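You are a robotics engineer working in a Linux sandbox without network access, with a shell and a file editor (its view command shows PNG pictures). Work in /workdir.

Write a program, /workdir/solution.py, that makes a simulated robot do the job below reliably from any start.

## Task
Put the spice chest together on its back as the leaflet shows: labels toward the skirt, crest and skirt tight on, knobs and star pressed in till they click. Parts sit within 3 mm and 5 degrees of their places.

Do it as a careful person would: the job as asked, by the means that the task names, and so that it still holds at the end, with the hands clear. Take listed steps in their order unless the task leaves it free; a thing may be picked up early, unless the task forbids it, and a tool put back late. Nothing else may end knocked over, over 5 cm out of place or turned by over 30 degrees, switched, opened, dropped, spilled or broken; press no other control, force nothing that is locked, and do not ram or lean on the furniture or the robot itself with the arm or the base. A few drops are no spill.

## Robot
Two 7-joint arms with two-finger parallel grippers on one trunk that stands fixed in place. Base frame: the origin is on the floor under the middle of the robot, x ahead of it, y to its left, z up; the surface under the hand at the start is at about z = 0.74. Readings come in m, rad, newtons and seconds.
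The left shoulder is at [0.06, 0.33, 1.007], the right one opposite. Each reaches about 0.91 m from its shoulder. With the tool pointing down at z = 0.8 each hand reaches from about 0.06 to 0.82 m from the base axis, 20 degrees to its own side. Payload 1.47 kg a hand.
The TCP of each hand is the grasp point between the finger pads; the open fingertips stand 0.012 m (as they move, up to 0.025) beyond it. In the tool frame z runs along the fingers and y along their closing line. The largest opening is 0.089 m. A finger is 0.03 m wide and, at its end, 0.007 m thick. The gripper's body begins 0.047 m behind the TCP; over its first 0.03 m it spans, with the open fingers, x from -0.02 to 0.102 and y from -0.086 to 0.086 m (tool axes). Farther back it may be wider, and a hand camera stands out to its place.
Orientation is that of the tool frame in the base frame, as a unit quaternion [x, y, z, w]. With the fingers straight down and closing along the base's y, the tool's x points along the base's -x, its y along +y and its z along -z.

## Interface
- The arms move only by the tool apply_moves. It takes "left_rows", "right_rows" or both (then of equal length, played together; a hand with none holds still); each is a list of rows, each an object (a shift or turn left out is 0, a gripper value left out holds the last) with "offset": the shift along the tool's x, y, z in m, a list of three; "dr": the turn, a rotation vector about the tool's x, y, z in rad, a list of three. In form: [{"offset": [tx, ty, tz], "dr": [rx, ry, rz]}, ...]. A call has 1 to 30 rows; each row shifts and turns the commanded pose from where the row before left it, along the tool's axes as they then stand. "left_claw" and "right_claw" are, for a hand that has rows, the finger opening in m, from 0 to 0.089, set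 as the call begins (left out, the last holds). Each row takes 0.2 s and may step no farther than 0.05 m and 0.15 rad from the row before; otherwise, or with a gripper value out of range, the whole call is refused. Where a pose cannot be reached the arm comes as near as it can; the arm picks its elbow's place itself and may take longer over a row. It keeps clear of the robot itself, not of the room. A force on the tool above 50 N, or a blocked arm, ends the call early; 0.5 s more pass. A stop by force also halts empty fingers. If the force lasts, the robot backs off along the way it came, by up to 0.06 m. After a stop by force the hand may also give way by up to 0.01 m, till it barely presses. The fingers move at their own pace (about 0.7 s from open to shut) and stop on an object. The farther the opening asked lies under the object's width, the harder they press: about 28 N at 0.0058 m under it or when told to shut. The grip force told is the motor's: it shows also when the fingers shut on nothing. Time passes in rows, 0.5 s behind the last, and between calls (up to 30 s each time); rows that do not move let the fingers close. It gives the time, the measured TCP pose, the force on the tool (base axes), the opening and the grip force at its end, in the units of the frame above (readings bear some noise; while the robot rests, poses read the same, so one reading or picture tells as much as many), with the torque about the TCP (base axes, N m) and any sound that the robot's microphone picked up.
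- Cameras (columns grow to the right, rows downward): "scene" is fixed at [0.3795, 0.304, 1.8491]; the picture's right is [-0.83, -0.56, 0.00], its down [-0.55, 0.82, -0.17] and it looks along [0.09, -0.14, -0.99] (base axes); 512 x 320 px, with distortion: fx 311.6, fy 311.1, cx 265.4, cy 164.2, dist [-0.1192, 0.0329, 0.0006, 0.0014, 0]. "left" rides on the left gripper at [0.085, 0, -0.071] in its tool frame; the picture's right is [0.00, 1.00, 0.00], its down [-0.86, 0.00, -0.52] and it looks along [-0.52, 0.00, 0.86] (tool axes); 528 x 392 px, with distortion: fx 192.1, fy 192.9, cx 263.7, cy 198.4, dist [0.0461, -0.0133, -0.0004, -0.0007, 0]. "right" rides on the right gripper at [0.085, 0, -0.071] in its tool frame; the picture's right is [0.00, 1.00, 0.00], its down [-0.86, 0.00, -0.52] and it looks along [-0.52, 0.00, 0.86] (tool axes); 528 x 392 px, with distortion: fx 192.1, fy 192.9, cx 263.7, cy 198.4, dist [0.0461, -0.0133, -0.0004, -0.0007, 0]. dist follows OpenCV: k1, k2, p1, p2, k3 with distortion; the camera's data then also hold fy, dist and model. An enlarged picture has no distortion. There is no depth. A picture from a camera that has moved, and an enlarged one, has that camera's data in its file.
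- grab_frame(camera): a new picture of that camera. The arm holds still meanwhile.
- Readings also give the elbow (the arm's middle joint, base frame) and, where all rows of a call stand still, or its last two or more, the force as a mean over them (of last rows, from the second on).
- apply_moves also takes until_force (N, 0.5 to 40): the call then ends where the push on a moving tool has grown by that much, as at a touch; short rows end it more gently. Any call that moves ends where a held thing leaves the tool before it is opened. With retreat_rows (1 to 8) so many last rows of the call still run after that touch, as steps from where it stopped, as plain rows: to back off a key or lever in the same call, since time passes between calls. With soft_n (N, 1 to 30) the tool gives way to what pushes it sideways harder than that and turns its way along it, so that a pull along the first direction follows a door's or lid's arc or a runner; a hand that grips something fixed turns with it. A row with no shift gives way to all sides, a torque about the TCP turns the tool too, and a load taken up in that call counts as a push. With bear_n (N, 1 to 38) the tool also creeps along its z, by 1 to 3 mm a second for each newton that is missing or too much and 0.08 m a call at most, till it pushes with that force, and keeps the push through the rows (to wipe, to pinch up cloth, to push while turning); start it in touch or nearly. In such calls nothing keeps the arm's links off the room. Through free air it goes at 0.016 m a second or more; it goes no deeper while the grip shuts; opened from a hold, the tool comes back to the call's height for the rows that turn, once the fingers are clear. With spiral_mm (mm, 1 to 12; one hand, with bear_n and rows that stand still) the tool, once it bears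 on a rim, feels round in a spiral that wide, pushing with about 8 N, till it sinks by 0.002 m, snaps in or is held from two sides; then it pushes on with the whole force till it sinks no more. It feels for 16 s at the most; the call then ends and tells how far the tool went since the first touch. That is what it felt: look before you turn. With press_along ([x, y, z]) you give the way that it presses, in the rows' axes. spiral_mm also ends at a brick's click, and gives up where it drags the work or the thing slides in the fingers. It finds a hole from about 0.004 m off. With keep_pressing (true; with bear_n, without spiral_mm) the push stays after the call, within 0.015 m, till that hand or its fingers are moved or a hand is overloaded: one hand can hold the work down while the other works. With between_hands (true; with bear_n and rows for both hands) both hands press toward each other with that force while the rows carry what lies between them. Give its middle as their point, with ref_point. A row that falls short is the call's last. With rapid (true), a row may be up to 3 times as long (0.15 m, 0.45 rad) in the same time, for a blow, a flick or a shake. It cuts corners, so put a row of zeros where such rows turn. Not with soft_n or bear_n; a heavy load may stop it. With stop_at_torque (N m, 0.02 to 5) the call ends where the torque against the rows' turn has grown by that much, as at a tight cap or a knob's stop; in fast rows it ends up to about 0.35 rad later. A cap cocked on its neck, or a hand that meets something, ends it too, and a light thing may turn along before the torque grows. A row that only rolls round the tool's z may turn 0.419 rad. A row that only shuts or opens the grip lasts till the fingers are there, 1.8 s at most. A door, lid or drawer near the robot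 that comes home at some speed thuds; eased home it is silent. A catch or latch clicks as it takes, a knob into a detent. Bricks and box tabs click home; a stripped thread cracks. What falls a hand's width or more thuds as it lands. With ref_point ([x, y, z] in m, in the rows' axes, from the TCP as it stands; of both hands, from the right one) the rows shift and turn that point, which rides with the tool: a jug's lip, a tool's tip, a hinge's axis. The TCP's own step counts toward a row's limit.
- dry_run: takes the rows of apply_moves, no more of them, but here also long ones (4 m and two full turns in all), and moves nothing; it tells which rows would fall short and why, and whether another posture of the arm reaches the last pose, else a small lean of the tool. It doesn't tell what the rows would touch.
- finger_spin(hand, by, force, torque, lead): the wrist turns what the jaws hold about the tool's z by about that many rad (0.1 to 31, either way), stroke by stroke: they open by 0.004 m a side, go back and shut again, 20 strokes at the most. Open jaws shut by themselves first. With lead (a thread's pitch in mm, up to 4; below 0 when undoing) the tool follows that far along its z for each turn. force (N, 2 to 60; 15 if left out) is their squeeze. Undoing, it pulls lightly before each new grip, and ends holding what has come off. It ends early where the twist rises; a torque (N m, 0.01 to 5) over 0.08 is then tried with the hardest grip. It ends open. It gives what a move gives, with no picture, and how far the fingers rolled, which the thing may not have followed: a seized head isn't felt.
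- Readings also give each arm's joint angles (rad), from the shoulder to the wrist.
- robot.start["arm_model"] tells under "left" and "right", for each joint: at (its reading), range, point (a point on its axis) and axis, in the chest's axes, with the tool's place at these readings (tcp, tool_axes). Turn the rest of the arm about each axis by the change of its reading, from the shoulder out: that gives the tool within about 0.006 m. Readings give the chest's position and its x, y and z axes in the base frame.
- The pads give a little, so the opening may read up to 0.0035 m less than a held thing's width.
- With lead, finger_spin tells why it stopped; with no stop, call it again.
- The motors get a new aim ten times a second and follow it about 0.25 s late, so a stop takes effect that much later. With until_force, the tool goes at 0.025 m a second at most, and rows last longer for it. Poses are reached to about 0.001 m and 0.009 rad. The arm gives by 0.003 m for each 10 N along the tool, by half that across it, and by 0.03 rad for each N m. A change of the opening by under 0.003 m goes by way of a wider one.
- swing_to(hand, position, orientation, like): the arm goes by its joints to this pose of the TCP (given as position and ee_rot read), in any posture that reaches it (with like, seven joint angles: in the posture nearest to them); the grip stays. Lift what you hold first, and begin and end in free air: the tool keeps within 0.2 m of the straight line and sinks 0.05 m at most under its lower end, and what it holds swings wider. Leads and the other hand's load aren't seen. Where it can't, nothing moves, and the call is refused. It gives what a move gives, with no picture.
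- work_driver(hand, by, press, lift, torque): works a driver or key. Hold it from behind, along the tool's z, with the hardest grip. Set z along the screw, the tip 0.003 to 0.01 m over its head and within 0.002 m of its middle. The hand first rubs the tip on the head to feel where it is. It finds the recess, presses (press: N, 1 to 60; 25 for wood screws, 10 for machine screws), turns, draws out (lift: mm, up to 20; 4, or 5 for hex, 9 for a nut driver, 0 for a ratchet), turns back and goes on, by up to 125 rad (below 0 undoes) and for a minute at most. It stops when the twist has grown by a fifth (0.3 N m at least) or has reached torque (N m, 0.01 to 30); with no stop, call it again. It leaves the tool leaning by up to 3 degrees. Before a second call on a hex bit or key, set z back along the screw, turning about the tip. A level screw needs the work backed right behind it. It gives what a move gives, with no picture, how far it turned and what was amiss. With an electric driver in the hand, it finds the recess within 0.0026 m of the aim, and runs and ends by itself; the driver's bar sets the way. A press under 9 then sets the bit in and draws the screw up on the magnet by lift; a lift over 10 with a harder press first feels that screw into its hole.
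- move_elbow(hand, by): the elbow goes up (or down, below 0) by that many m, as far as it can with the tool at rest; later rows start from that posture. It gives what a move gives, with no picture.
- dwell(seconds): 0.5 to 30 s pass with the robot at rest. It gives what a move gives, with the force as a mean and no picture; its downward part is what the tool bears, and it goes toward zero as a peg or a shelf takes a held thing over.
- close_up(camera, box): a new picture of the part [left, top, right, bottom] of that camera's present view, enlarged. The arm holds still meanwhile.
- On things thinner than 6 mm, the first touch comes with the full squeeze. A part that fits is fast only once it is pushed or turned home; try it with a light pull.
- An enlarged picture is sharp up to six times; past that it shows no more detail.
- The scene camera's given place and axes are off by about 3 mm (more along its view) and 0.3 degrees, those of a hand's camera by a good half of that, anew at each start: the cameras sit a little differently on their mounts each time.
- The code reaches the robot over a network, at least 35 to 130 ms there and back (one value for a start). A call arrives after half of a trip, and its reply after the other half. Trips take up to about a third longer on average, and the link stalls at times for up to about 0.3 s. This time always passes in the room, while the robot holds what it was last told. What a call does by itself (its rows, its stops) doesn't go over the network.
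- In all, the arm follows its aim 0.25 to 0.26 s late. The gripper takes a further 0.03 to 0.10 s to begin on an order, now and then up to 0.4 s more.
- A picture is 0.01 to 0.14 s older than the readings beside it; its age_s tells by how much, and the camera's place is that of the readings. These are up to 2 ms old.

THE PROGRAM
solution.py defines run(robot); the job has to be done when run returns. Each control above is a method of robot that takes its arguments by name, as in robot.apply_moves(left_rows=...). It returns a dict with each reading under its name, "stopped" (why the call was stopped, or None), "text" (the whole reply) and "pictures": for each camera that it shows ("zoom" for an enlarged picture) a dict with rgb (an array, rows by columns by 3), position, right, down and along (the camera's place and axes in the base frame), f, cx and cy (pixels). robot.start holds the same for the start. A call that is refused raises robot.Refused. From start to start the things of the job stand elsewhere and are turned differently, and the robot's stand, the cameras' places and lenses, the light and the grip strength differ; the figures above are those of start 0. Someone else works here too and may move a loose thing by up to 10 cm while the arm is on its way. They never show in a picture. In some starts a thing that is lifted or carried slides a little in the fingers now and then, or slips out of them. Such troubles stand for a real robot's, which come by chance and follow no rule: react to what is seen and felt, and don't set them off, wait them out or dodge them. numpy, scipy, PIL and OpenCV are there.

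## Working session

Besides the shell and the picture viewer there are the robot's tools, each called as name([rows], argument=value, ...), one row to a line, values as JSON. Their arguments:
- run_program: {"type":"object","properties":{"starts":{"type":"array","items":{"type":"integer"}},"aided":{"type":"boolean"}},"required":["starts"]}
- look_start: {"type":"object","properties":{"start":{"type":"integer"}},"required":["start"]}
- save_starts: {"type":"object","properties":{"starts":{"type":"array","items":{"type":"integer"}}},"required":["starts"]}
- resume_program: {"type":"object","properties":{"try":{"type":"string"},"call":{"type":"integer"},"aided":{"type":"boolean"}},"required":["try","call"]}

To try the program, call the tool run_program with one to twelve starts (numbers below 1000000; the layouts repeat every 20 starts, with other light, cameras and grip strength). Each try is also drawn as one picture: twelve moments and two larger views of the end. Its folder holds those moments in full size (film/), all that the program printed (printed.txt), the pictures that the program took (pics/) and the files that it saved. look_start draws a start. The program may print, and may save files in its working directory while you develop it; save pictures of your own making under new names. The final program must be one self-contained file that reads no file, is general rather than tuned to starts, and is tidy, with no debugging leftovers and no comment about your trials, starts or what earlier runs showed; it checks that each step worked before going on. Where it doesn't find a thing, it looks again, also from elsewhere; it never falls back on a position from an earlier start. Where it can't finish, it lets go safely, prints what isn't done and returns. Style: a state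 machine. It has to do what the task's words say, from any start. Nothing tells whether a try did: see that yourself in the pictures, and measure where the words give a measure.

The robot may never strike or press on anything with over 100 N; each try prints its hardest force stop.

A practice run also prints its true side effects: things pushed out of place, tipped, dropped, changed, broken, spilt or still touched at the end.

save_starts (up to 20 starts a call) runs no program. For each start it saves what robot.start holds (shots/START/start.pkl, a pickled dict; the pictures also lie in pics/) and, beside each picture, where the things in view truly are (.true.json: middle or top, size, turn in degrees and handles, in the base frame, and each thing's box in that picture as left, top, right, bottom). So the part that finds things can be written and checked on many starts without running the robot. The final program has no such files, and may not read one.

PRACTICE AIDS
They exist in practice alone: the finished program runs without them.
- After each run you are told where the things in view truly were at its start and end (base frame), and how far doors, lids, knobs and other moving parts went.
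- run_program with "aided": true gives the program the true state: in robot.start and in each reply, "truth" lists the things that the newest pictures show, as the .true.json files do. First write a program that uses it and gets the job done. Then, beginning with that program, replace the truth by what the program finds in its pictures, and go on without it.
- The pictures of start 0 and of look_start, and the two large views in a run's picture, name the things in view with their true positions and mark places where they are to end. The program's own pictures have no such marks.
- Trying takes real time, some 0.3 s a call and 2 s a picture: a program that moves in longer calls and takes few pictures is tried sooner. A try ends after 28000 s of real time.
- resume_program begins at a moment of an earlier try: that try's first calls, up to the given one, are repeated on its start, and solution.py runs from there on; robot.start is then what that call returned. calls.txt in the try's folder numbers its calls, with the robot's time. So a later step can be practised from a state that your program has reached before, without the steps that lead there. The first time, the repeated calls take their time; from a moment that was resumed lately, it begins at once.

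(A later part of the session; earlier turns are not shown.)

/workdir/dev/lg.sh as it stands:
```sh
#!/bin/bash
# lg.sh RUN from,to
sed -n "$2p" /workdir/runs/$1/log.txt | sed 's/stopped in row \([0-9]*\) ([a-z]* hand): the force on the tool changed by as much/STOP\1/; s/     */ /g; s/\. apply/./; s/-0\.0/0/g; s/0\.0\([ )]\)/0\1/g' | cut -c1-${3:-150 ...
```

```bash
cd /workdir; cat src/65_planner.py src/70_pilot.py
```

```text
# ---------------------------------------------------------------------------------------------
# Planning: which arm takes a part in which grip, and where it puts it down on the way
# ---------------------------------------------------------------------------------------------

GRIP_ROOM, TIGHT_ROOM = 15 * MM, 7 * MM     # how much wider than a part the fingers open
NO_WAY = 20.0                               # costs are counted in moves of a part; this many mean never
BOARD_GAPS = np.array([40, 43, 46, 50]) * MM
CASE_ZONE = ((-114, -77, -9), (114, 77, 99))    # zones are boxes in the case's frame, in millimetres


@dataclass(eq=False)
class Spot:
    """A pose for a part, in its host's frame if it has one."""
    local: np.ndarray
    host: Thing = None
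    depth: float = 0.0          # how deep the part goes into the host
    drop: float = 0.0           # how far above this pose it may be let go
    cost: float = 0.0
    room: float = TIGHT_ROOM
    open_side: tuple = (0, 0, 0)    # the side from which the hand's camera sees the host best
    reach: float = Chain.WRIST_REACH
    giver: Arm = None           # the arm that holds the part out to the other one here

    @property
    def frame(self):
        return self.host.frame @ self.local if self.host else self.local

    def way_out(self, distance):
        """The shift that takes a part up from here."""
        return pose(distance * (self.frame[:3, 2] if self.depth else Z))


@dataclass
class Stance:
    """How an arm stands to take a part from a spot, or to leave it there."""
    arm: Arm
    grip: Grip
    spot: Spot
    twin: np.ndarray
    lift: float                 # how far above the spot the fingers have to stop
    cost: float

    @property
    def tool(self):
        return self.spot.frame @ self.twin @ self.grip.tool

    @property
    def opening(self):
        return min(self.grip.width + self.spot.room, Arm.WIDEST)


class Surroundings:
    """What a hand has to keep clear of, and what a pose of the tool costs there."""

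    def __init__(self, scene, but=()):
        heights = scene.heights(but)
        self.close, self.near = Relief.grown(heights, 2 * MM), Relief.grown(heights, 6 * MM)
        self.unknown = scene.unknown

    @staticmethod
    def strain(arm, tools):
        """Costs of tool poses for an arm, going by the poses alone."""
        slant, roll, stretch = lean(tools @ DOWN), np.abs(tools[..., 2, 1]), arm.chain.stretch(tools)
        cost = 0.35 * slant ** 2 + 0.4 * slant ** 4 + 8 * np.maximum(stretch - 0.94, 0)
        cost += 0.3 * np.maximum(-tools[..., 2, 0], 0) + 5 * roll * (roll > 0.25)
        return np.where((slant < 78 * DEG) & (stretch < 1.03) & (roll < 0.85), cost, np.inf)

    @staticmethod
    def detour(arm, tools):
        """Small costs for poses that are far from where the tool is now."""
        distance, angle = apart(tools, arm.aim)
        return 0.02 * (distance + angle) + 0.05 * ((distance > 0.12) | (angle > 0.2))

    def clearance(self, tools, width, opening):
        """How far the hand has to be lifted from each pose to be clear, and the cost of cramped ones."""
        hand = Hand.at(opening)
        fingers = place(tools, hand.finger_points + (fingertip(width) - fingertip(opening)) * Z)
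        palm = place(tools, hand.palm_points)
        lift = np.maximum(Relief.depth(self.close, fingers) + 1 * MM, Relief.depth(self.near, palm) + 4 * MM)
        cramped = Relief.depth(self.near, fingers) > np.maximum(lift, 0) + 2 * MM
        trespass = np.maximum(Relief.depth(self.unknown, fingers), Relief.depth(self.unknown, palm) + 10 * MM)
        return np.maximum(lift, 0), 0.12 * cramped + 30 * np.maximum(trespass, 0)

    def reaches(self, arm, tools, reach=Chain.WRIST_REACH):
        """Which poses an arm can take with its wrist clear."""
        joints, good = arm.chain.solve(tools, reach)
        return good & (Relief.depth(self.near, arm.chain.under_wrist(joints)) < -15 * MM)

    def best_way(self, arms, ways, width=0.0, fees=0.0):
        """Of some ways for the tool (rows of poses), finds the best clear one: its arm and its number."""
        lift, cramped = self.clearance(ways, width, width)
        cramped[lift > 0] = np.inf
        costs = np.array([(self.strain(arm, ways) + self.detour(arm, ways) + cramped).mean(-1) for arm in arms]) + fees
        for arm, row in zip(arms, costs):
            if arm.load:
                load = place(ways @ inverse(arm.hold.tool), arm.load.shape.edges[:, 0])
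                row[Relief.depth(np.maximum(self.near, self.unknown), load).max(-1) > -20 * MM] = np.inf
            tried = np.argsort(row)[:30]
            good = self.reaches(arm, ways[tried].reshape(-1, 4, 4)).reshape(len(tried), -1).all(-1)
            row[np.setdiff1d(np.arange(len(row)), tried[good])] = np.inf
        if np.isinf(costs.min()):
            raise Setback('no hand gets there')
        side, index = np.unravel_index(costs.argmin(), costs.shape)
        return arms[side], index


class Routes:
    """All ways to bring a part from its starts, or from the hand that holds it, over stops to its goals.

    Costs have the axes spot, twin, grip and arm. They begin as rough ones; clearance and reach are only
    worked out round the cheapest route, again and again, till that route is sound.
    """

    def __init__(self, part, arms, surroundings, starts, stops, goals, shunned):
        self.part, self.arms, self.surroundings = part, arms, surroundings
        self.spots = [*starts, *stops, *goals]
        self.is_start, self.is_stop, self.is_goal = np.repeat(np.eye(3, dtype=bool), [len(starts), len(stops), len(goals)], 1)
        self.holder = next((arm for arm in arms if arm.load is part), None)
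        self.grips = [*part.kind.grips] + ([self.holder.hold] if self.holder else [])
        self.leeway = np.r_[np.zeros(len(part.kind.grips)), 3 * MM]     # for the grip that a hand already has
        frames = np.array([spot.frame for spot in self.spots])
        self.tools = frames[:, None, None] @ (part.kind.twins[:, None] @ np.array([grip.tool for grip in self.grips]))
        costs = np.stack([surroundings.strain(arm, self.tools) for arm in arms], -1)
        for i, spot in enumerate(self.spots):
            if spot.giver:
                spanning = np.array([grip.width > 0.03 for grip in self.grips])
                costs[i] = np.inf
                costs[i, spanning & (lean(self.tools[i] @ DOWN) < 60 * DEG), arms.index(spot.giver)] = 0
        for i, grip in enumerate(self.grips):
            costs[:, :, i] += np.array([grip.cost + shunned[grip, arm] for arm in arms]) / 2
            lowest = place(self.tools[:, :, i], Hand.at(grip.width).corners)[..., 2].min(-1)
            costs[:, :, i][lowest < TABLE - self.leeway[i]] = np.inf
        open_sides = np.array([spot.frame[:3, :3] @ spot.open_side for spot in self.spots])[:, None, None]
        costs += 0.4 * np.maximum(-np.sum(open_sides * self.tools[..., :3, 0], -1, keepdims=True), 0)
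        detours = np.stack([surroundings.detour(arm, self.tools) for arm in arms], -1)
        is_start, is_goal = self.is_start[:, None, None, None], self.is_goal[:, None, None, None]
        is_held = np.arange(len(self.grips))[:, None] >= len(part.kind.grips)
        self.take = np.where(is_goal | is_held, np.inf, costs + detours * is_start)
        self.leave = np.where(is_start, np.inf, costs + detours * is_held)
        self.lifts, self.checked = np.zeros(costs.shape), np.isinf(costs)

    def check(self, entry):
        """Works out the true costs of an entry, and of the most promising others at its spot."""
        index, spot = entry[0], self.spots[entry[0]]
        waiting = np.where(self.checked[index], np.inf, np.minimum(self.take[index], self.leave[index]))
        waiting[:, entry[2], entry[3]] -= 2
        waiting[entry[1:]] = -NO_WAY
        chosen = np.argsort(waiting, None)[:min(120, np.isfinite(waiting).sum())]
        twin, grip, side = np.unravel_index(chosen, waiting.shape)
        tools, widths = self.tools[index, twin, grip], np.array([self.grips[i].width for i in grip])
        lift, cost = np.zeros((2, len(chosen)))
        for width in np.unique(widths):
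            these = widths == width
            lift[these], cost[these] = self.surroundings.clearance(tools[these], width, min(width + spot.room, Arm.WIDEST))
        cost[lift > spot.drop + self.leeway[grip]] = np.inf
        for i, arm in enumerate(self.arms):
            these = (side == i) & np.isfinite(cost)
            if these.any():
                both = np.r_[tools[these], spot.way_out(max(spot.depth + 0.01, 0.025)) @ tools[these]]
                cost[these] += np.where(self.surroundings.reaches(arm, both, spot.reach).reshape(2, -1).all(0), 0, np.inf)
        entries = index, twin, grip, side
        self.take[entries] += np.where(lift > 0, np.inf, cost)
        self.leave[entries] += cost + 10 * lift
        self.lifts[entries], self.checked[entries] = lift, True

    def trace(self, must_stop):
        """The cost of the cheapest route as things stand, and its entries: by turns to take and to leave."""
        fees = np.array([spot.cost for spot in self.spots])[:, None, None]
        take, leave = self.take.min(1), self.leave.min(1) + fees
        onward = np.where(self.is_goal, 0, NO_WAY)
        for _ in range(4):
            departures = take + 1 + (leave + onward[:, None, None]).min(0)
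            onward = np.minimum(onward, departures.min((1, 2)))
        arrivals = leave + onward[:, None, None]
        first = np.where(self.is_goal[:, None, None] & must_stop, np.inf, arrivals)
        entries = []
        if self.holder:
            grip, side = len(self.grips) - 1, self.arms.index(self.holder)
            cost = first[:, grip, side].min()
        else:
            options = np.where(self.is_start[:, None, None], take + fees + first.min(0), np.inf)
            (spot, grip, side), cost = np.unravel_index(options.argmin(), options.shape), options.min()
            entries.append((spot, self.take[spot, :, grip, side].argmin(), grip, side))
        for ends in [first] + [arrivals] * 4:
            spot = ends[:, grip, side].argmin()
            entries.append((spot, self.leave[spot, :, grip, side].argmin(), grip, side))
            if not 0 < onward[spot] < NO_WAY:
                break
            grip, side = np.unravel_index(departures[spot].argmin(), departures[spot].shape)
            entries.append((spot, self.take[spot, :, grip, side].argmin(), grip, side))
        return cost, entries

    def next_stance(self, must_stop, limit):
        """The first stance of the cheapest sound route, if that costs less than the limit."""
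        for _ in range(150):
            cost, entries = self.trace(must_stop)
            if not cost < limit:
                break
            doubtful = [entry for entry in entries if not self.checked[entry]]
            if not doubtful:
                spot, twin, grip, side = entries[0]
                return Stance(self.arms[side], self.grips[grip], self.spots[spot], self.part.kind.twins[twin],
                              self.lifts[entries[0]], cost)
            for entry in doubtful:
                self.check(entry)
        return None


class Planner:
    """Chooses where the case should lie, and how each part gets to its place."""

    def __init__(self, scene, arms):
        self.scene, self.arms = scene, arms
        self.reserved = []          # zones that are kept free: pairs of a pose and a box in it
        self.shunned = collections.Counter()    # fees for what has been tried in vain

    def main(self):
        """The arm that has to reach all of the chest: the one on the side of the dividers."""
        return min(self.arms, key=lambda arm: norm(arm.chain.shoulder - self.scene.long.middle))

    def plan(self, part, goals, must_stop=False):
        """The next stance for a part on its way to one of the goals, or None if there is no way."""
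        with part.by_itself():
            surroundings = Surroundings(self.scene, [part])
        starts = [] if part.held else self.starts(part)

        def search(stops, limit):
            if stops or goals:
                routes = Routes(part, self.arms, surroundings, starts, stops, goals, self.shunned)
                return routes.next_stance(must_stop, limit)

        return search([], 1.1) or search(self.stops(part), np.inf if part.held or must_stop else NO_WAY)

    def starts(self, part):
        """The part's pose, and those that closing fingers can push it into.

        A divider jams if it is leaned far in its rack, so there the arm rather stretches out fully.
        """
        racked = part.host is self.scene.rack
        axis, most = part.kind.give[:2] if lean(part.frame) < 0.2 else (part.frame[2, :3], part.kind.give[2])
        pivot = shift(z=RACK_DEPTH / 2) if racked else pose(part.shape.middle)
        return [Spot(part.frame @ pivot @ turn(axis, share * most * DEG) @ inverse(pivot), depth=RACK_DEPTH * racked,
                     cost=cost + 0.2 * (share != 0) + (1.2 if racked else 0.6) * abs(share),
                     room=room + 0.045 * abs(share) * most * DEG, reach=Chain.FULL_REACH if racked else Chain.WRIST_REACH)
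                for share in (np.linspace(-1, 1, 29 if racked else 7) if most else [0])
                for room, cost in ((GRIP_ROOM, 0), (TIGHT_ROOM, 0.2))]

    def room(self, part):
        """A map of how far the table is free for a part."""
        free = self.scene.bare & (self.scene.heights([part]) <= TABLE)
        tops = Relief.points(np.s_[:, :], TABLE + part.shape.corners[:, 2].max())
        for frame, zone in self.reserved if part not in self.scene.dividers else []:
            free &= ~within(place(inverse(frame), tops), zone)
        return Relief.inside(free)

    def shove(self, part):
        """The arm, and the way of its shut fingers, to push a part toward free table. None if there is no way."""
        scene, room = self.scene, self.room(part)
        solid = cv2.erode(np.maximum(scene.heights([part]), scene.unknown), np.ones((5, 5), np.uint8))
        outline = place(part.frame, part.shape.edges[::2, 0])
        level = max(part.middle[2] - 3 * MM, TABLE + 1.5 * MM) + fingertip(0)
        ways, fees = [], []
        for heading in product(shift(*part.middle[:2], level), part.bearings, turn(Z, np.radians([0, -20, 20]))):
            ahead, aside, _ = place(inverse(heading), outline).T
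            touch = ahead[np.abs(aside) < 0.02].min() - 12 * MM
            for distance in np.arange(1, 11) * 0.01:
                moved = outline + distance * heading[:3, 0]
                if Relief.depth(solid, moved) > 3 * MM:
                    break
                if distance > 0.035 and scene.bare[Relief.cells(moved)].all():
                    points = shift(touch + np.array([-0.014, -0.014, distance]), 0, [0.06, 0, 0])
                    ways += list(heading @ points @ round_the_clock(4)[:, None] @ DOWN)
                    fees += [3 * distance - 100 * np.minimum(room[Relief.cells(moved)], 0.03).mean()] * 4
        with contextlib.suppress(Setback):
            if ways:
                arm, index = Surroundings(scene, [part]).best_way(self.arms, np.array(ways), fees=np.array(fees))
                return arm, ways[index]
        return None

    def stops(self, part):
        """Spots where a part can wait: in the rack or the peg board, and on the free table."""
        scene, kind = self.scene, part.kind
        spots = []
        if part in scene.dividers:
            spots = [Spot(shift(0, slot * MM, 8 * MM), scene.rack, RACK_DEPTH, room=GRIP_ROOM) for slot in RACK_SLOTS]
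        if part in scene.pegs:
            spots = [Spot(shift(x * MM, y * MM, STAND_TOP - PEG) @ spin, scene.stand, PEG, 3 * MM, room=GRIP_ROOM)
                     for x, y in STAND_HOLES for spin in turn(Z, np.arange(0, 72, 24 if part is scene.star else 72) * DEG)]
        spots = [spot for spot in spots if spot.host.frame is not None
                 and all(norm(guest.local[:2, 3] - spot.local[:2, 3]) > 0.02 for guest in spot.host.guests)]

        room = self.room(part)
        places, roomy = Relief.points(np.s_[::5, ::5], TABLE).reshape(-1, 3), room[::5, ::5].ravel()
        farther = np.max([norm((places - arm.chain.shoulder)[:, :2]) for arm in self.arms], 0)
        worth = np.minimum(roomy, part.shape.radius + 0.025) - 0.15 * np.maximum(farther - 0.6, 0)
        worth[roomy < min(part.shape.radius, 0.035)] = -np.inf
        for _ in range(12):
            if np.isinf(worth.max()) or not kind.steady:
                break
            middle = places[worth.argmax()]
            worth[norm(places - middle) < 0.06] = -np.inf
            rests = kind.rests[list(kind.steady if lean(part.frame) > 0.2 else kind.steady[:1])]
            rests = pose(-place(rests, part.shape.middle[None])[:, 0] * (1, 1, 0)) @ rests
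            frames = product(pose(middle), round_the_clock(8), rests)
            margins = room[Relief.cells(place(frames, part.shape.edges[::3, 0]))].min(-1)
            spots += [Spot(frame, drop=4 * MM * (part in scene.pegs), room=GRIP_ROOM,
                           cost=0.3 * (lean(frame) > 0.2) + 15 * max(0.025 - margin, 0))
                      for frame, margin in zip(frames, margins) if margin > 7 * MM]
        return spots

    def lane(self, board, gap=BOARD_GAPS[2]):
        """The zones in which a board is put down before the case, and in which fingers and knuckles stand behind it."""
        side = 1 if board is self.scene.crest else -1
        end = 65 + (gap + board.shape.corners[:, 1].max()) / MM
        return [((-half, side * 65, floor), (half, side * (end + behind), 99))
                for half, behind, floor in ((110, 3, -9), (26, 45, -9), (58, 58, 38))]

    def blockers(self, site, zones, but=()):
        """For a pose of the case, or many: whether each loose part reaches into these zones of it."""
        scene, blocking = self.scene, {}
        for thing in scene.standing([scene.case, *scene.fixtures, *but]):
            outline = thing.shape.edges[::len(thing.shape.edges) // 40, 0]
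            if thing in scene.boards and zones == [CASE_ZONE]:
                ends = thing.kind.grips[0].width + 32 * MM, -32 * MM        # room for the fingers that will lift it
                outline = np.r_[outline, [(x, y, 0) for x in (-15 * MM, 15 * MM) for y in ends]]
            points = place(inverse(site) @ thing.frame, outline)
            blocking[thing] = np.any([within(points, zone).any(-1) for zone in zones], 0)
        return blocking

    def sites(self):
        """Poses for the case with room for both boards, the cheapest first, and which of them leave it where it is."""
        scene = self.scene
        grid = Relief.points(Relief.window(np.array([[0.3, -0.2], [0.8, 0.55]]), stride=8), TABLE).reshape(-1, 3)
        sites = np.r_[scene.case.frame @ scene.case.kind.twins, product(pose(grid), round_the_clock(24))]
        staying = np.arange(len(sites)) < 2
        farthest = np.array([[-85, -40, 0], [85, -40, 0], [-85, 40, 0], [85, 40, 0], [0, 190, 0], [0, -168, 0]]) * MM
        spans = norm((place(sites, farthest) - self.main.chain.shoulder)[..., :2])
        fit = (spans.max(-1) < np.where(staying, 0.71, 0.69)) & (spans.min(-1) > 0.28)
        fixed = np.maximum(scene.heights(set(scene.things) - set(scene.fixtures)), scene.unknown - 10 * MM) > TABLE
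        lanes = self.lane(scene.crest) + self.lane(scene.skirt)
        for zone, needs_table in zip([CASE_ZONE, *lanes[::3], *lanes[1::3]], (True, True, True, False, False)):
            (left, near, _), (right, end, _) = np.multiply(zone, MM)
            points = np.stack(np.meshgrid(np.linspace(left, right, 12), np.linspace(near, end, 8), 0), -1).reshape(-1, 3)
            scaled = points * np.where(staying[fit], 0.95, 1.02)[:, None, None]
            fit[fit] = ~(fixed | (needs_table & ~scene.bare))[Relief.cells(place(sites[fit], scaled))].any(-1)
        sites, staying = sites[fit], staying[fit]
        costs = 1.3 * ~staying + 6 * np.maximum(spans[fit].max(-1) - 0.66, 0)
        under, beside = self.blockers(sites, [CASE_ZONE]), self.blockers(sites, lanes)
        moves = untwist(inverse(scene.case.frame) @ sites)
        moves[:, 3:] = np.outer(wrap(2 * moves[:, 5]) / 2, Z)
        passed = self.blockers(scene.case.frame @ twist(moves * np.array([0.25, 0.5, 0.75])[:, None, None]), [CASE_ZONE])
        costs += 0.7 * np.any([*passed.values()], (0, 1)) * ~staying     # it is better not carried over anything
        for thing in under:
            handing_over = np.min([np.interp(norm((thing.middle - arm.chain.shoulder)[:2]), (0.7, 0.82), (0, 0.8))
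                                   + np.interp(norm((sites[:, :3, 3] - arm.chain.shoulder)[:, :2]), (0.64, 0.78), (0, 0.8))
                                   for arm in self.arms], 0)
            in_lane = beside[thing] * (0.4 if thing in scene.boards else 1)
            costs += np.max([1.2 * (under[thing] & (~staying | (thing in scene.boards))), in_lane, np.minimum(handing_over, 0.8)], 0)
        order = np.argsort(costs)
        return sites[order], staying[order]


def within(points, zone):
    """Which points lie in a box that is given by two corners, in millimetres."""
    low, high = np.sort(zone, 0) * MM
    return ((low < points) & (points < high)).all(-1)


# ---------------------------------------------------------------------------------------------
# Getting about
# ---------------------------------------------------------------------------------------------

SURVEY = {      # places of the hand cameras, with the heading of the hand in degrees
    'left': [(0.36, 0.46, 1.10, -135), (0.55, 0.22, 1.06, -90), (0.72, 0.17, 1.05, 0), (0.66, 0.42, 1.04, 0),
             (0.54, 0.50, 1.08, 80), (0.42, 0.20, 1.06, 125)],
    'right': [(0.36, -0.22, 1.08, 165), (0.60, 0.04, 1.06, 90), (0.70, -0.14, 1.04, 0), (0.58, -0.38, 1.06, -80),
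              (0.46, -0.10, 1.06, -125)],
}
PARKED = {'left': shift(0.3, 0.5, 1.1) @ turn(Z, 40 * DEG) @ DOWN,
          'right': shift(0.3, -0.5, 1.1) @ turn(Z, -40 * DEG) @ DOWN}


class Pilot:
    """Takes the hands through free air, over all that stands on the table, one hand at a time."""

    def __init__(self, rig, scene):
        self.rig, self.scene = rig, scene

    def park(self, arm):
        if apart(arm.aim, PARKED[arm.side])[0] > 0.05:
            self.cross(arm, PARKED[arm.side])

    def travel(self, arm, target, claw=None):
        self.park(self.rig.other(arm))
        self.cross(arm, target, claw)
        self.rig.active = arm

    def cross(self, arm, target, claw=None):
        """Rises as far as the way needs, goes over to the target, and comes down there."""
        hand = Hand.at(max(arm.width, claw or 0))
        bulk = np.r_[hand.finger_points[::2] + 5 * MM * Z, hand.palm_points]
        if arm.load:
            bulk = np.r_[bulk, place(inverse(arm.hold.tool), arm.load.shape.edges[:, 0])]
        heights = Relief.grown(np.maximum(self.scene.heights(), self.scene.unknown), 16 * MM)
        level = 0
        for _ in range(6):
            (first, start), (last, end) = [arm.reachable(raised(tool, max(level - tool[2, 3], 0)))
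                                           for tool in (arm.aim, target)]
            postures = np.linspace(start, end, 25)
            path = arm.chain.forward(postures)[0]
            lack = np.maximum(Relief.depth(heights, place(path, bulk)) + 12 * MM,
                              Relief.depth(heights, arm.chain.under_wrist(postures)) + 5 * MM)
            if lack.max() <= 0:
                break
            level = max((path[:, 2, 3] + lack)[lack > 0].max(), path[[0, -1], 2, 3].min() + lack.max()) + 5 * MM
        target = arm.reachable(target)[0]
        if apart(arm.aim, first)[0] > 3 * MM:
            arm.glide(first)
        if arm.load and np.abs(end - arm.joints).max() > 0.5:
            arm.sweep(last, end)
        if np.abs(end - arm.joints).max() > 0.5 and not arm.swing(last, end):
            arm.sweep(last, end)
        if claw is not None or max(apart(arm.aim, target)) > 1 * MM:
            arm.glide([last, target], claw=claw)

    def survey(self, arm, round_number):
        """Views of that arm's side of the table; each round takes them from other places."""
        views = []
        for x, y, z, heading in SURVEY[arm.side]:
            aside = 0.04 * np.sin(np.array([2.0, 1.3]) * round_number)
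            camera = shift(x - abs(aside[0]), y + aside[1], z) @ turn(Z, heading * DEG + 0.7 * np.sin(round_number)) @ DOWN
            self.travel(arm, camera @ pose(-arm.mount[:3, 3]))
            views.append(arm.look())
        return views

    def look_round(self, point, distance=0.25):
        """Two views of a place from different sides, as far as a hand gets there."""
        cameras = product(pose(point), round_the_clock(12), DOWN, turn(Y, np.radians([-15, 0, 20, 40, 60])),
                          shift(z=-distance), turn(Y, -10 * DEG), turn(Z, np.pi / 2))
        views = []
        for _ in range(2):
            tools = cameras @ inverse(self.rig.left.mount)
            try:
                arm, index = Surroundings(self.scene).best_way(self.rig.lookers, tools[:, None], 0.06)
            except Setback:
                break
            self.travel(arm, tools[index])
            views.append(arm.look())
            cameras = cameras[norm(cameras[:, :3, 3] - views[0].frame[:3, 3]) > 0.45 * distance]
        return views or [self.rig.active.look()]
```

```bash
cd /workdir; grep -n "star" runs/024_start93/log.txt | head -20 | cut -c1-160; echo; dev/lg.sh 024_start84 298,312 200; echo; dev/lg.sh 024_start84 380,392 200
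```

```text
253:[ 482 c283] APPROACH star
254:[ 493 c287]     trk star v 77 ok 0.85 0.56 (-0.2 0.3 -0.1 0.0 0.0 -0.3)
255:[ 493 c287] GRIP star l tool (377.3 -63.9 774.1 -1.0 0.0) lift 0.00 open 59.18 cost 1.04 table 
258:[ 498 c290] CARRY star
259:[ 509 c295]     hand star v 78 BAD 0.41 0.42 (0.0 0.2 -0.3 0.1 -0.4 -0.4) lean 0.34
261:[ 509 c296] PLACE star l tool (446.6 232.8 782.5 -161.5 0.0) lift 0.00 open 44.90 cost 0.12 crest GOAL
437:[ 728 c442]     fit star v 117 ok 0.78 0.77 (-0.1 -0.2 3.9 -0.1 0.4 -4.0)
438:[ 728 c442] SETBACK star : it is no longer in its place
440:[ 728 c442] SEARCH star
441:[ 737 c446]     found star (445.1 231.3 752.2 -58.5 5.9)
443:[ 737 c446] PRESS star
450:[ 753 c454]     fit star v 121 ok 0.88 0.76 (0.5 0.4 1.3 -0.7 -0.3 -4.4)
451:[ 764 c461]     fit star v 123 ok 0.75 0.87 (-0.0 0.6 2.1 0.8 0.0 -4.5)
452:[ 764 c461] SETBACK star : it is not in its place
453:[ 764 c461] SEARCH star
454:[ 773 c467]     found star (445.4 227.4 752.5 86.0 8.0)
456:[ 773 c467] PRESS star
463:[ 795 c477]     fit star v 127 ok 0.85 0.67 (0.1 -0.1 1.1 0.1 0.3 -4.4)
464:[ 805 c484]     fit star v 129 ok 0.77 0.82 (-0.1 0.4 2.6 0.3 0.8 -4.2)
465:[ 805 c484] SETBACK star : it is not in its place

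[ 539 c329] fit crest v 92 ok 0.82 0.89 (0 0.1 0 0 0 -0.1)
[ 539 c329] fit skirt v 92 UNSEEN
[ 539 c329] PLACE knob l tool (539.1 130.7 841.7 90 1.4) lift 0.00 open 26.10 cost 0.01 cream drawer GOAL
[ 542 c330] . l 7   F (0.3 -1.3 0) T (0.3 0 0.2) w 19.20 off (-0.3 -0.4 9.1)
[ 544 c331] . l 7 STOP7 ['heard: snap'] F (0.3 0.6 1.8) T (0.6 0.1 -0.1) w 19.20 off (-0.4 -0.1 0.7)
[ 546 c334] trk case v 93 ok 0.73 0.49 (-0.3 -0.2 0.4 0 0 -0.1)
[ 546 c334] fit crest v 93 ok 0.83 0.92 (0.1 -0.2 0 0 0 0.1)
[ 546 c334] fit skirt v 93 UNSEEN
[ 546 c334] cpu choose 8.94
[ 546 c334] APPROACH knob
[ 565 c337] . l 7 stopped in row 7 (left hand): the force on the tool passed its limit a ['stops so far: 1, the hardest at 57 N'] F (-2.5 -0.3 3.5) T (0 2.0 0.2) w 31.60 off (1.4 1.4 122.1)
[ 565 c337] SETBACK knob : the left arm was stopped: stopped in row 7 (left hand): the force on the tool passed its limit at 57 N (the readings are from after the stop); the commanded pose is now the 
[ 565 c337] RECOVER knob
[ 565 c337] SEARCH knob
[ 566 c338] . l 3  ['stops so far: 1, the hardest at 57 N'] F (0.6 -0.1 0.1) T (-0.2 0 -0.1) w 30.50 off (2.0 1.9 206.6)

[ 635 c383] . r 2  ['stops so far: 1, the hardest at 57 N'] F (-0.7 -0.4 -0.2) T (0 0.1 0.2) w 0.00 off (545.5 182.8 897.5)
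[ 636 c384] . r 1  ['stops so far: 1, the hardest at 57 N'] F (0.1 0.1 0.4) T (0.1 -0.2 0) w 44.80 off (545.5 182.8 897.2)
[ 636 c385] trk case v 106 ok 0.77 0.81 (0.1 -0.1 -0.1 0 0 0)
[ 636 c385] fit crest v 106 UNSEEN
[ 636 c385] fit skirt v 106 UNSEEN
[ 636 c385] APPROACH knob
[ 641 c386] . swing r 0  ['stops so far: 1, the hardest at 57 N'] F (-0.5 -0.6 0.5) T (0.2 -0.2 -0.4) w 44.80 off (-361.0 -1175.4 329.8)
[ 645 c387] . swing l 0  ['stops so far: 1, the hardest at 57 N'] F (0.3 -0.2 -0.3) T (-0.2 0.1 -0.4) w 30.50 off (0.3 -0.5 303.5)
[ 648 c388] . l 10 stopped in row 10 (left hand): the force on the tool passed its limit  ['stops so far: 2, the hardest at 76 N'] F (-0.4 -0.9 6.3) T (-0.6 2.7 0.2) w 34.60 off (13.0 4.1 155.4)
[ 648 c388] SETBACK knob : the left arm was stopped: stopped in row 10 (left hand): the force on the tool passed its limit at 76 N (the readings are from after the stop); the commanded pose is now the
[ 648 c388] RECOVER knob
[ 648 c388] SEARCH knob
[ 650 c389] . l 6  ['stops so far: 2, the hardest at 76 N'] F (0.2 0.2 0.3) T (-0.1 -0.3 0.4) w 34.60 off (9.7 3.3 309.2)
```

```bash
cd /workdir; dev/lg.sh 024_start84 312,335 190; echo; dev/lg.sh 024_start84 392,412 190; ls runs/024_start84 | head -20; grep -n "^33[4-8]\|^38[6-9]" runs/024_start84/calls.txt | cut -c1-400
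```

```text
[ 566 c338] . l 3  ['stops so far: 1, the hardest at 57 N'] F (0.6 -0.1 0.1) T (-0.2 0 -0.1) w 30.50 off (2.0 1.9 206.6)
[ 568 c339] . l 5  ['stops so far: 1, the hardest at 57 N'] F (0.5 0.1 -0.1) T (0 0.4 0.1) w 30.50 off (2.6 17.2 151.4)
[ 569 c341] . l 3  ['stops so far: 1, the hardest at 57 N'] F (-0.5 0.6 -0.5) T (-0.1 0.1 -0.2) w 30.50 off (1.8 17.1 238.5)
[ 572 c342] . swing l 0  ['stops so far: 1, the hardest at 57 N'] F (0.2 -1.4 -0.2) T (0.2 0 0.1) w 30.50 off (-120.3 -65.7 241.7)
[ 574 c343] . l 7  ['stops so far: 1, the hardest at 57 N'] F (-0.2 -0.8 -1.0) T (0.4 0 0) w 30.50 off (-119.8 -65.1 75.8)
[ 574 c344] trk knob v 95 BAD 0.49 -0.40 (-1.6 -0.4 -0.3 0 -0.2 0.2)
[ 574 c344] found knob (679.8 697.6 744.3 -40.4 72.0)
[ 574 c344] fit knob v 95 UNSEEN
[ 574 c344] fit knob v 95 UNSEEN
[ 574 c344] fit knob v 95 UNSEEN
[ 574 c344] APPROACH knob
[ 578 c345] . swing l 0  ['stops so far: 1, the hardest at 57 N'] F (0 -0.4 -0.7) T (0.4 -0.3 0.2) w 30.50 off (-127.6 798.3 323.9)
[ 580 c346] . swing r 0  ['stops so far: 1, the hardest at 57 N'] F (-0.8 -0.1 -0.6) T (0 -0.2 -0.1) w 57.30 off (0 0.6 41.3)
[ 582 c347] . r 2  ['stops so far: 1, the hardest at 57 N'] F (0.9 -0.5 -0.3) T (-0.2 0.1 -0.2) w 34.60 off (-0.1 0.1 41.3)
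[ 582 c348] trk knob v 96 ok 0.89 0.93 (-0.3 -0.6 0.1 0 0 0.4)
[ 582 c348] GRIP knob r tool (427.1 -299.0 776.6 12.4 0) lift 0.00 open 34.10 cost 0.12 table 
[ 584 c349] . r 9  ['stops so far: 1, the hardest at 57 N'] F (0.6 -0.4 -0.3) T (0 0.3 0.1) w 34.60 off (-0.1 -0.1 -0.1)
[ 586 c350] . r 1  ['stops so far: 1, the hardest at 57 N'] F (-0.1 0.4 -0.3) T (0.2 0.6 0.1) w 19.00 off (-0.1 -0.1 -0.1)
[ 587 c351] . r 3  ['stops so far: 1, the hardest at 57 N'] F (1.2 -0.5 -0.5) T (-0.1 -0.1 -0.1) w 19.00 off (-0.1 0.1 21.4)
[ 587 c351] CARRY knob
[ 588 c352] . r 3  ['stops so far: 1, the hardest at 57 N'] F (0.1 -0.4 -0.4) T (-0.1 0 0.1) w 19.00 off (-48.9 -481.6 43.7)
[ 593 c353] . r 22  ['stops so far: 1, the hardest at 57 N'] F (0.4 0.4 -0.9) T (-0.4 0.1 0.1) w 19.00 off (-0.2 0.6 44.0)
[ 594 c354] . r 2  ['stops so far: 1, the hardest at 57 N'] F (1.1 -0.5 -0.2) T (-0.1 0 -0.1) w 19.00 off (0.1 1.2 35.7)
[ 594 c355] hand knob v 97 ok 0.83 0.61 (0.8 -0.2 0.6 0 -0.7 0) lean 0.67

[ 650 c389] . l 6  ['stops so far: 2, the hardest at 76 N'] F (0.2 0.2 0.3) T (-0.1 -0.3 0.4) w 34.60 off (9.7 3.3 309.2)
[ 655 c390] . swing l 0  ['stops so far: 2, the hardest at 76 N'] F (-0.2 -1.1 -0.2) T (0.1 0.2 0.3) w 34.60 off (10.1 -90.4 312.1)
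[ 658 c391] . l 8  ['stops so far: 2, the hardest at 76 N'] F (0 -0.2 -0.3) T (0.3 0.1 -0.2) w 34.60 off (9.7 -90.8 114.9)
[ 660 c393] . l 7  ['stops so far: 2, the hardest at 76 N'] F (-0.8 0 0.2) T (0.1 0.1 0) w 34.60 off (10 -91.2 305.0)
[ 662 c394] . swing l 0  ['stops so far: 2, the hardest at 76 N'] F (1.1 -1.0 0.6) T (0.5 0.2 0) w 34.60 off (-1.1 6.4 305.5)
[ 664 c395] . l 7  ['stops so far: 2, the hardest at 76 N'] F (0.7 0.4 0.3) T (-0.4 -0.1 0.1) w 34.60 off (-0.2 6.6 152.4)
[ 664 c396] trk knob v 108 BAD 0.31 -0.93 (-0.8 -1.6 5.0 0 -0.9 -0.3)
[ 664 c396] found knob None
[ 664 c396] fit knob v 108 BAD 0.49 -0.31 (0.3 -0.1 -0.7 -0.1 -0.1 0)
[ 664 c396] SURVEY knob
[ 669 c397] . l 5  ['stops so far: 2, the hardest at 76 N'] F (0.3 -0.5 -0.8) T (-0.2 0.3 -0.1) w 34.60 off (-0.8 6.2 296.6)
[ 673 c398] . swing l 0  ['stops so far: 2, the hardest at 76 N'] F (0.7 0.5 0.2) T (0.1 0.1 0.1) w 34.60 off (-320.6 -92.7 297.3)
[ 674 c399] . l 3  ['stops so far: 2, the hardest at 76 N'] F (-0.7 0 0.6) T (0.2 -0.1 -0.1) w 34.60 off (-320.8 -93.8 259.2)
[ 676 c401] . swing l 0  ['stops so far: 2, the hardest at 76 N'] F (-0.8 0.5 0.4) T (-0.1 -0.2 0) w 34.60 off (-194.1 -346.3 218.4)
[ 680 c403] . swing l 0  ['stops so far: 2, the hardest at 76 N'] F (-0.5 0 -0.3) T (-0.1 -0.1 0.1) w 34.60 off (-48.1 -513.7 208.2)
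[ 682 c405] . l 10  ['stops so far: 2, the hardest at 76 N'] F (-0.5 0 0.6) T (0.2 -0.1 0.2) w 34.60 off (-108.2 -263.0 198.3)
[ 685 c407] . swing l 0  ['stops so far: 2, the hardest at 76 N'] F (1.0 -0.1 0.2) T (-0.3 0 0) w 34.60 off (-123.4 -214.5 238.5)
[ 687 c409] . swing l 0  ['stops so far: 2, the hardest at 76 N'] F (0.3 -0.4 0) T (0.2 0.1 -0.1) w 34.60 off (-197.9 -467.5 218.5)
[ 691 c411] . swing l 0  ['stops so far: 2, the hardest at 76 N'] F (-0.3 0.3 0) T (-0.2 0.2 -0.1) w 34.60 off (-360.8 -175.5 329.1)
[ 696 c412] . swing r 0  ['stops so far: 2, the hardest at 76 N'] F (0.2 0.1 -0.2) T (-0.1 0 -0.2) w 44.80 off (-256.8 -828.7 239.3)
[ 698 c414] . swing r 0  ['stops so far: 2, the hardest at 76 N'] F (0.3 -0.8 -0.5) T (0.1 0 -0.2) w 44.80 off (-49.4 -667.1 218.7)
calls.txt
film
film.png
log.txt
pics
printed.txt
scene1.pkl
scene2.pkl
solution.py
start.pkl
v001.pkl
v002.pkl
v003.pkl
v004.pkl
v005.pkl
v006.pkl
v007.pkl
v008.pkl
v009.pkl
v010.pkl
334:334 546.4 s grab_frame
335:335 557.3 s apply_moves
336:336 562.7 s swing_to
337:337 564.7 s apply_moves
338:338 566.1 s apply_moves
386:386 641.2 s swing_to
387:387 645.2 s swing_to
388:388 647.6 s apply_moves
389:389 649.7 s apply_moves
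```

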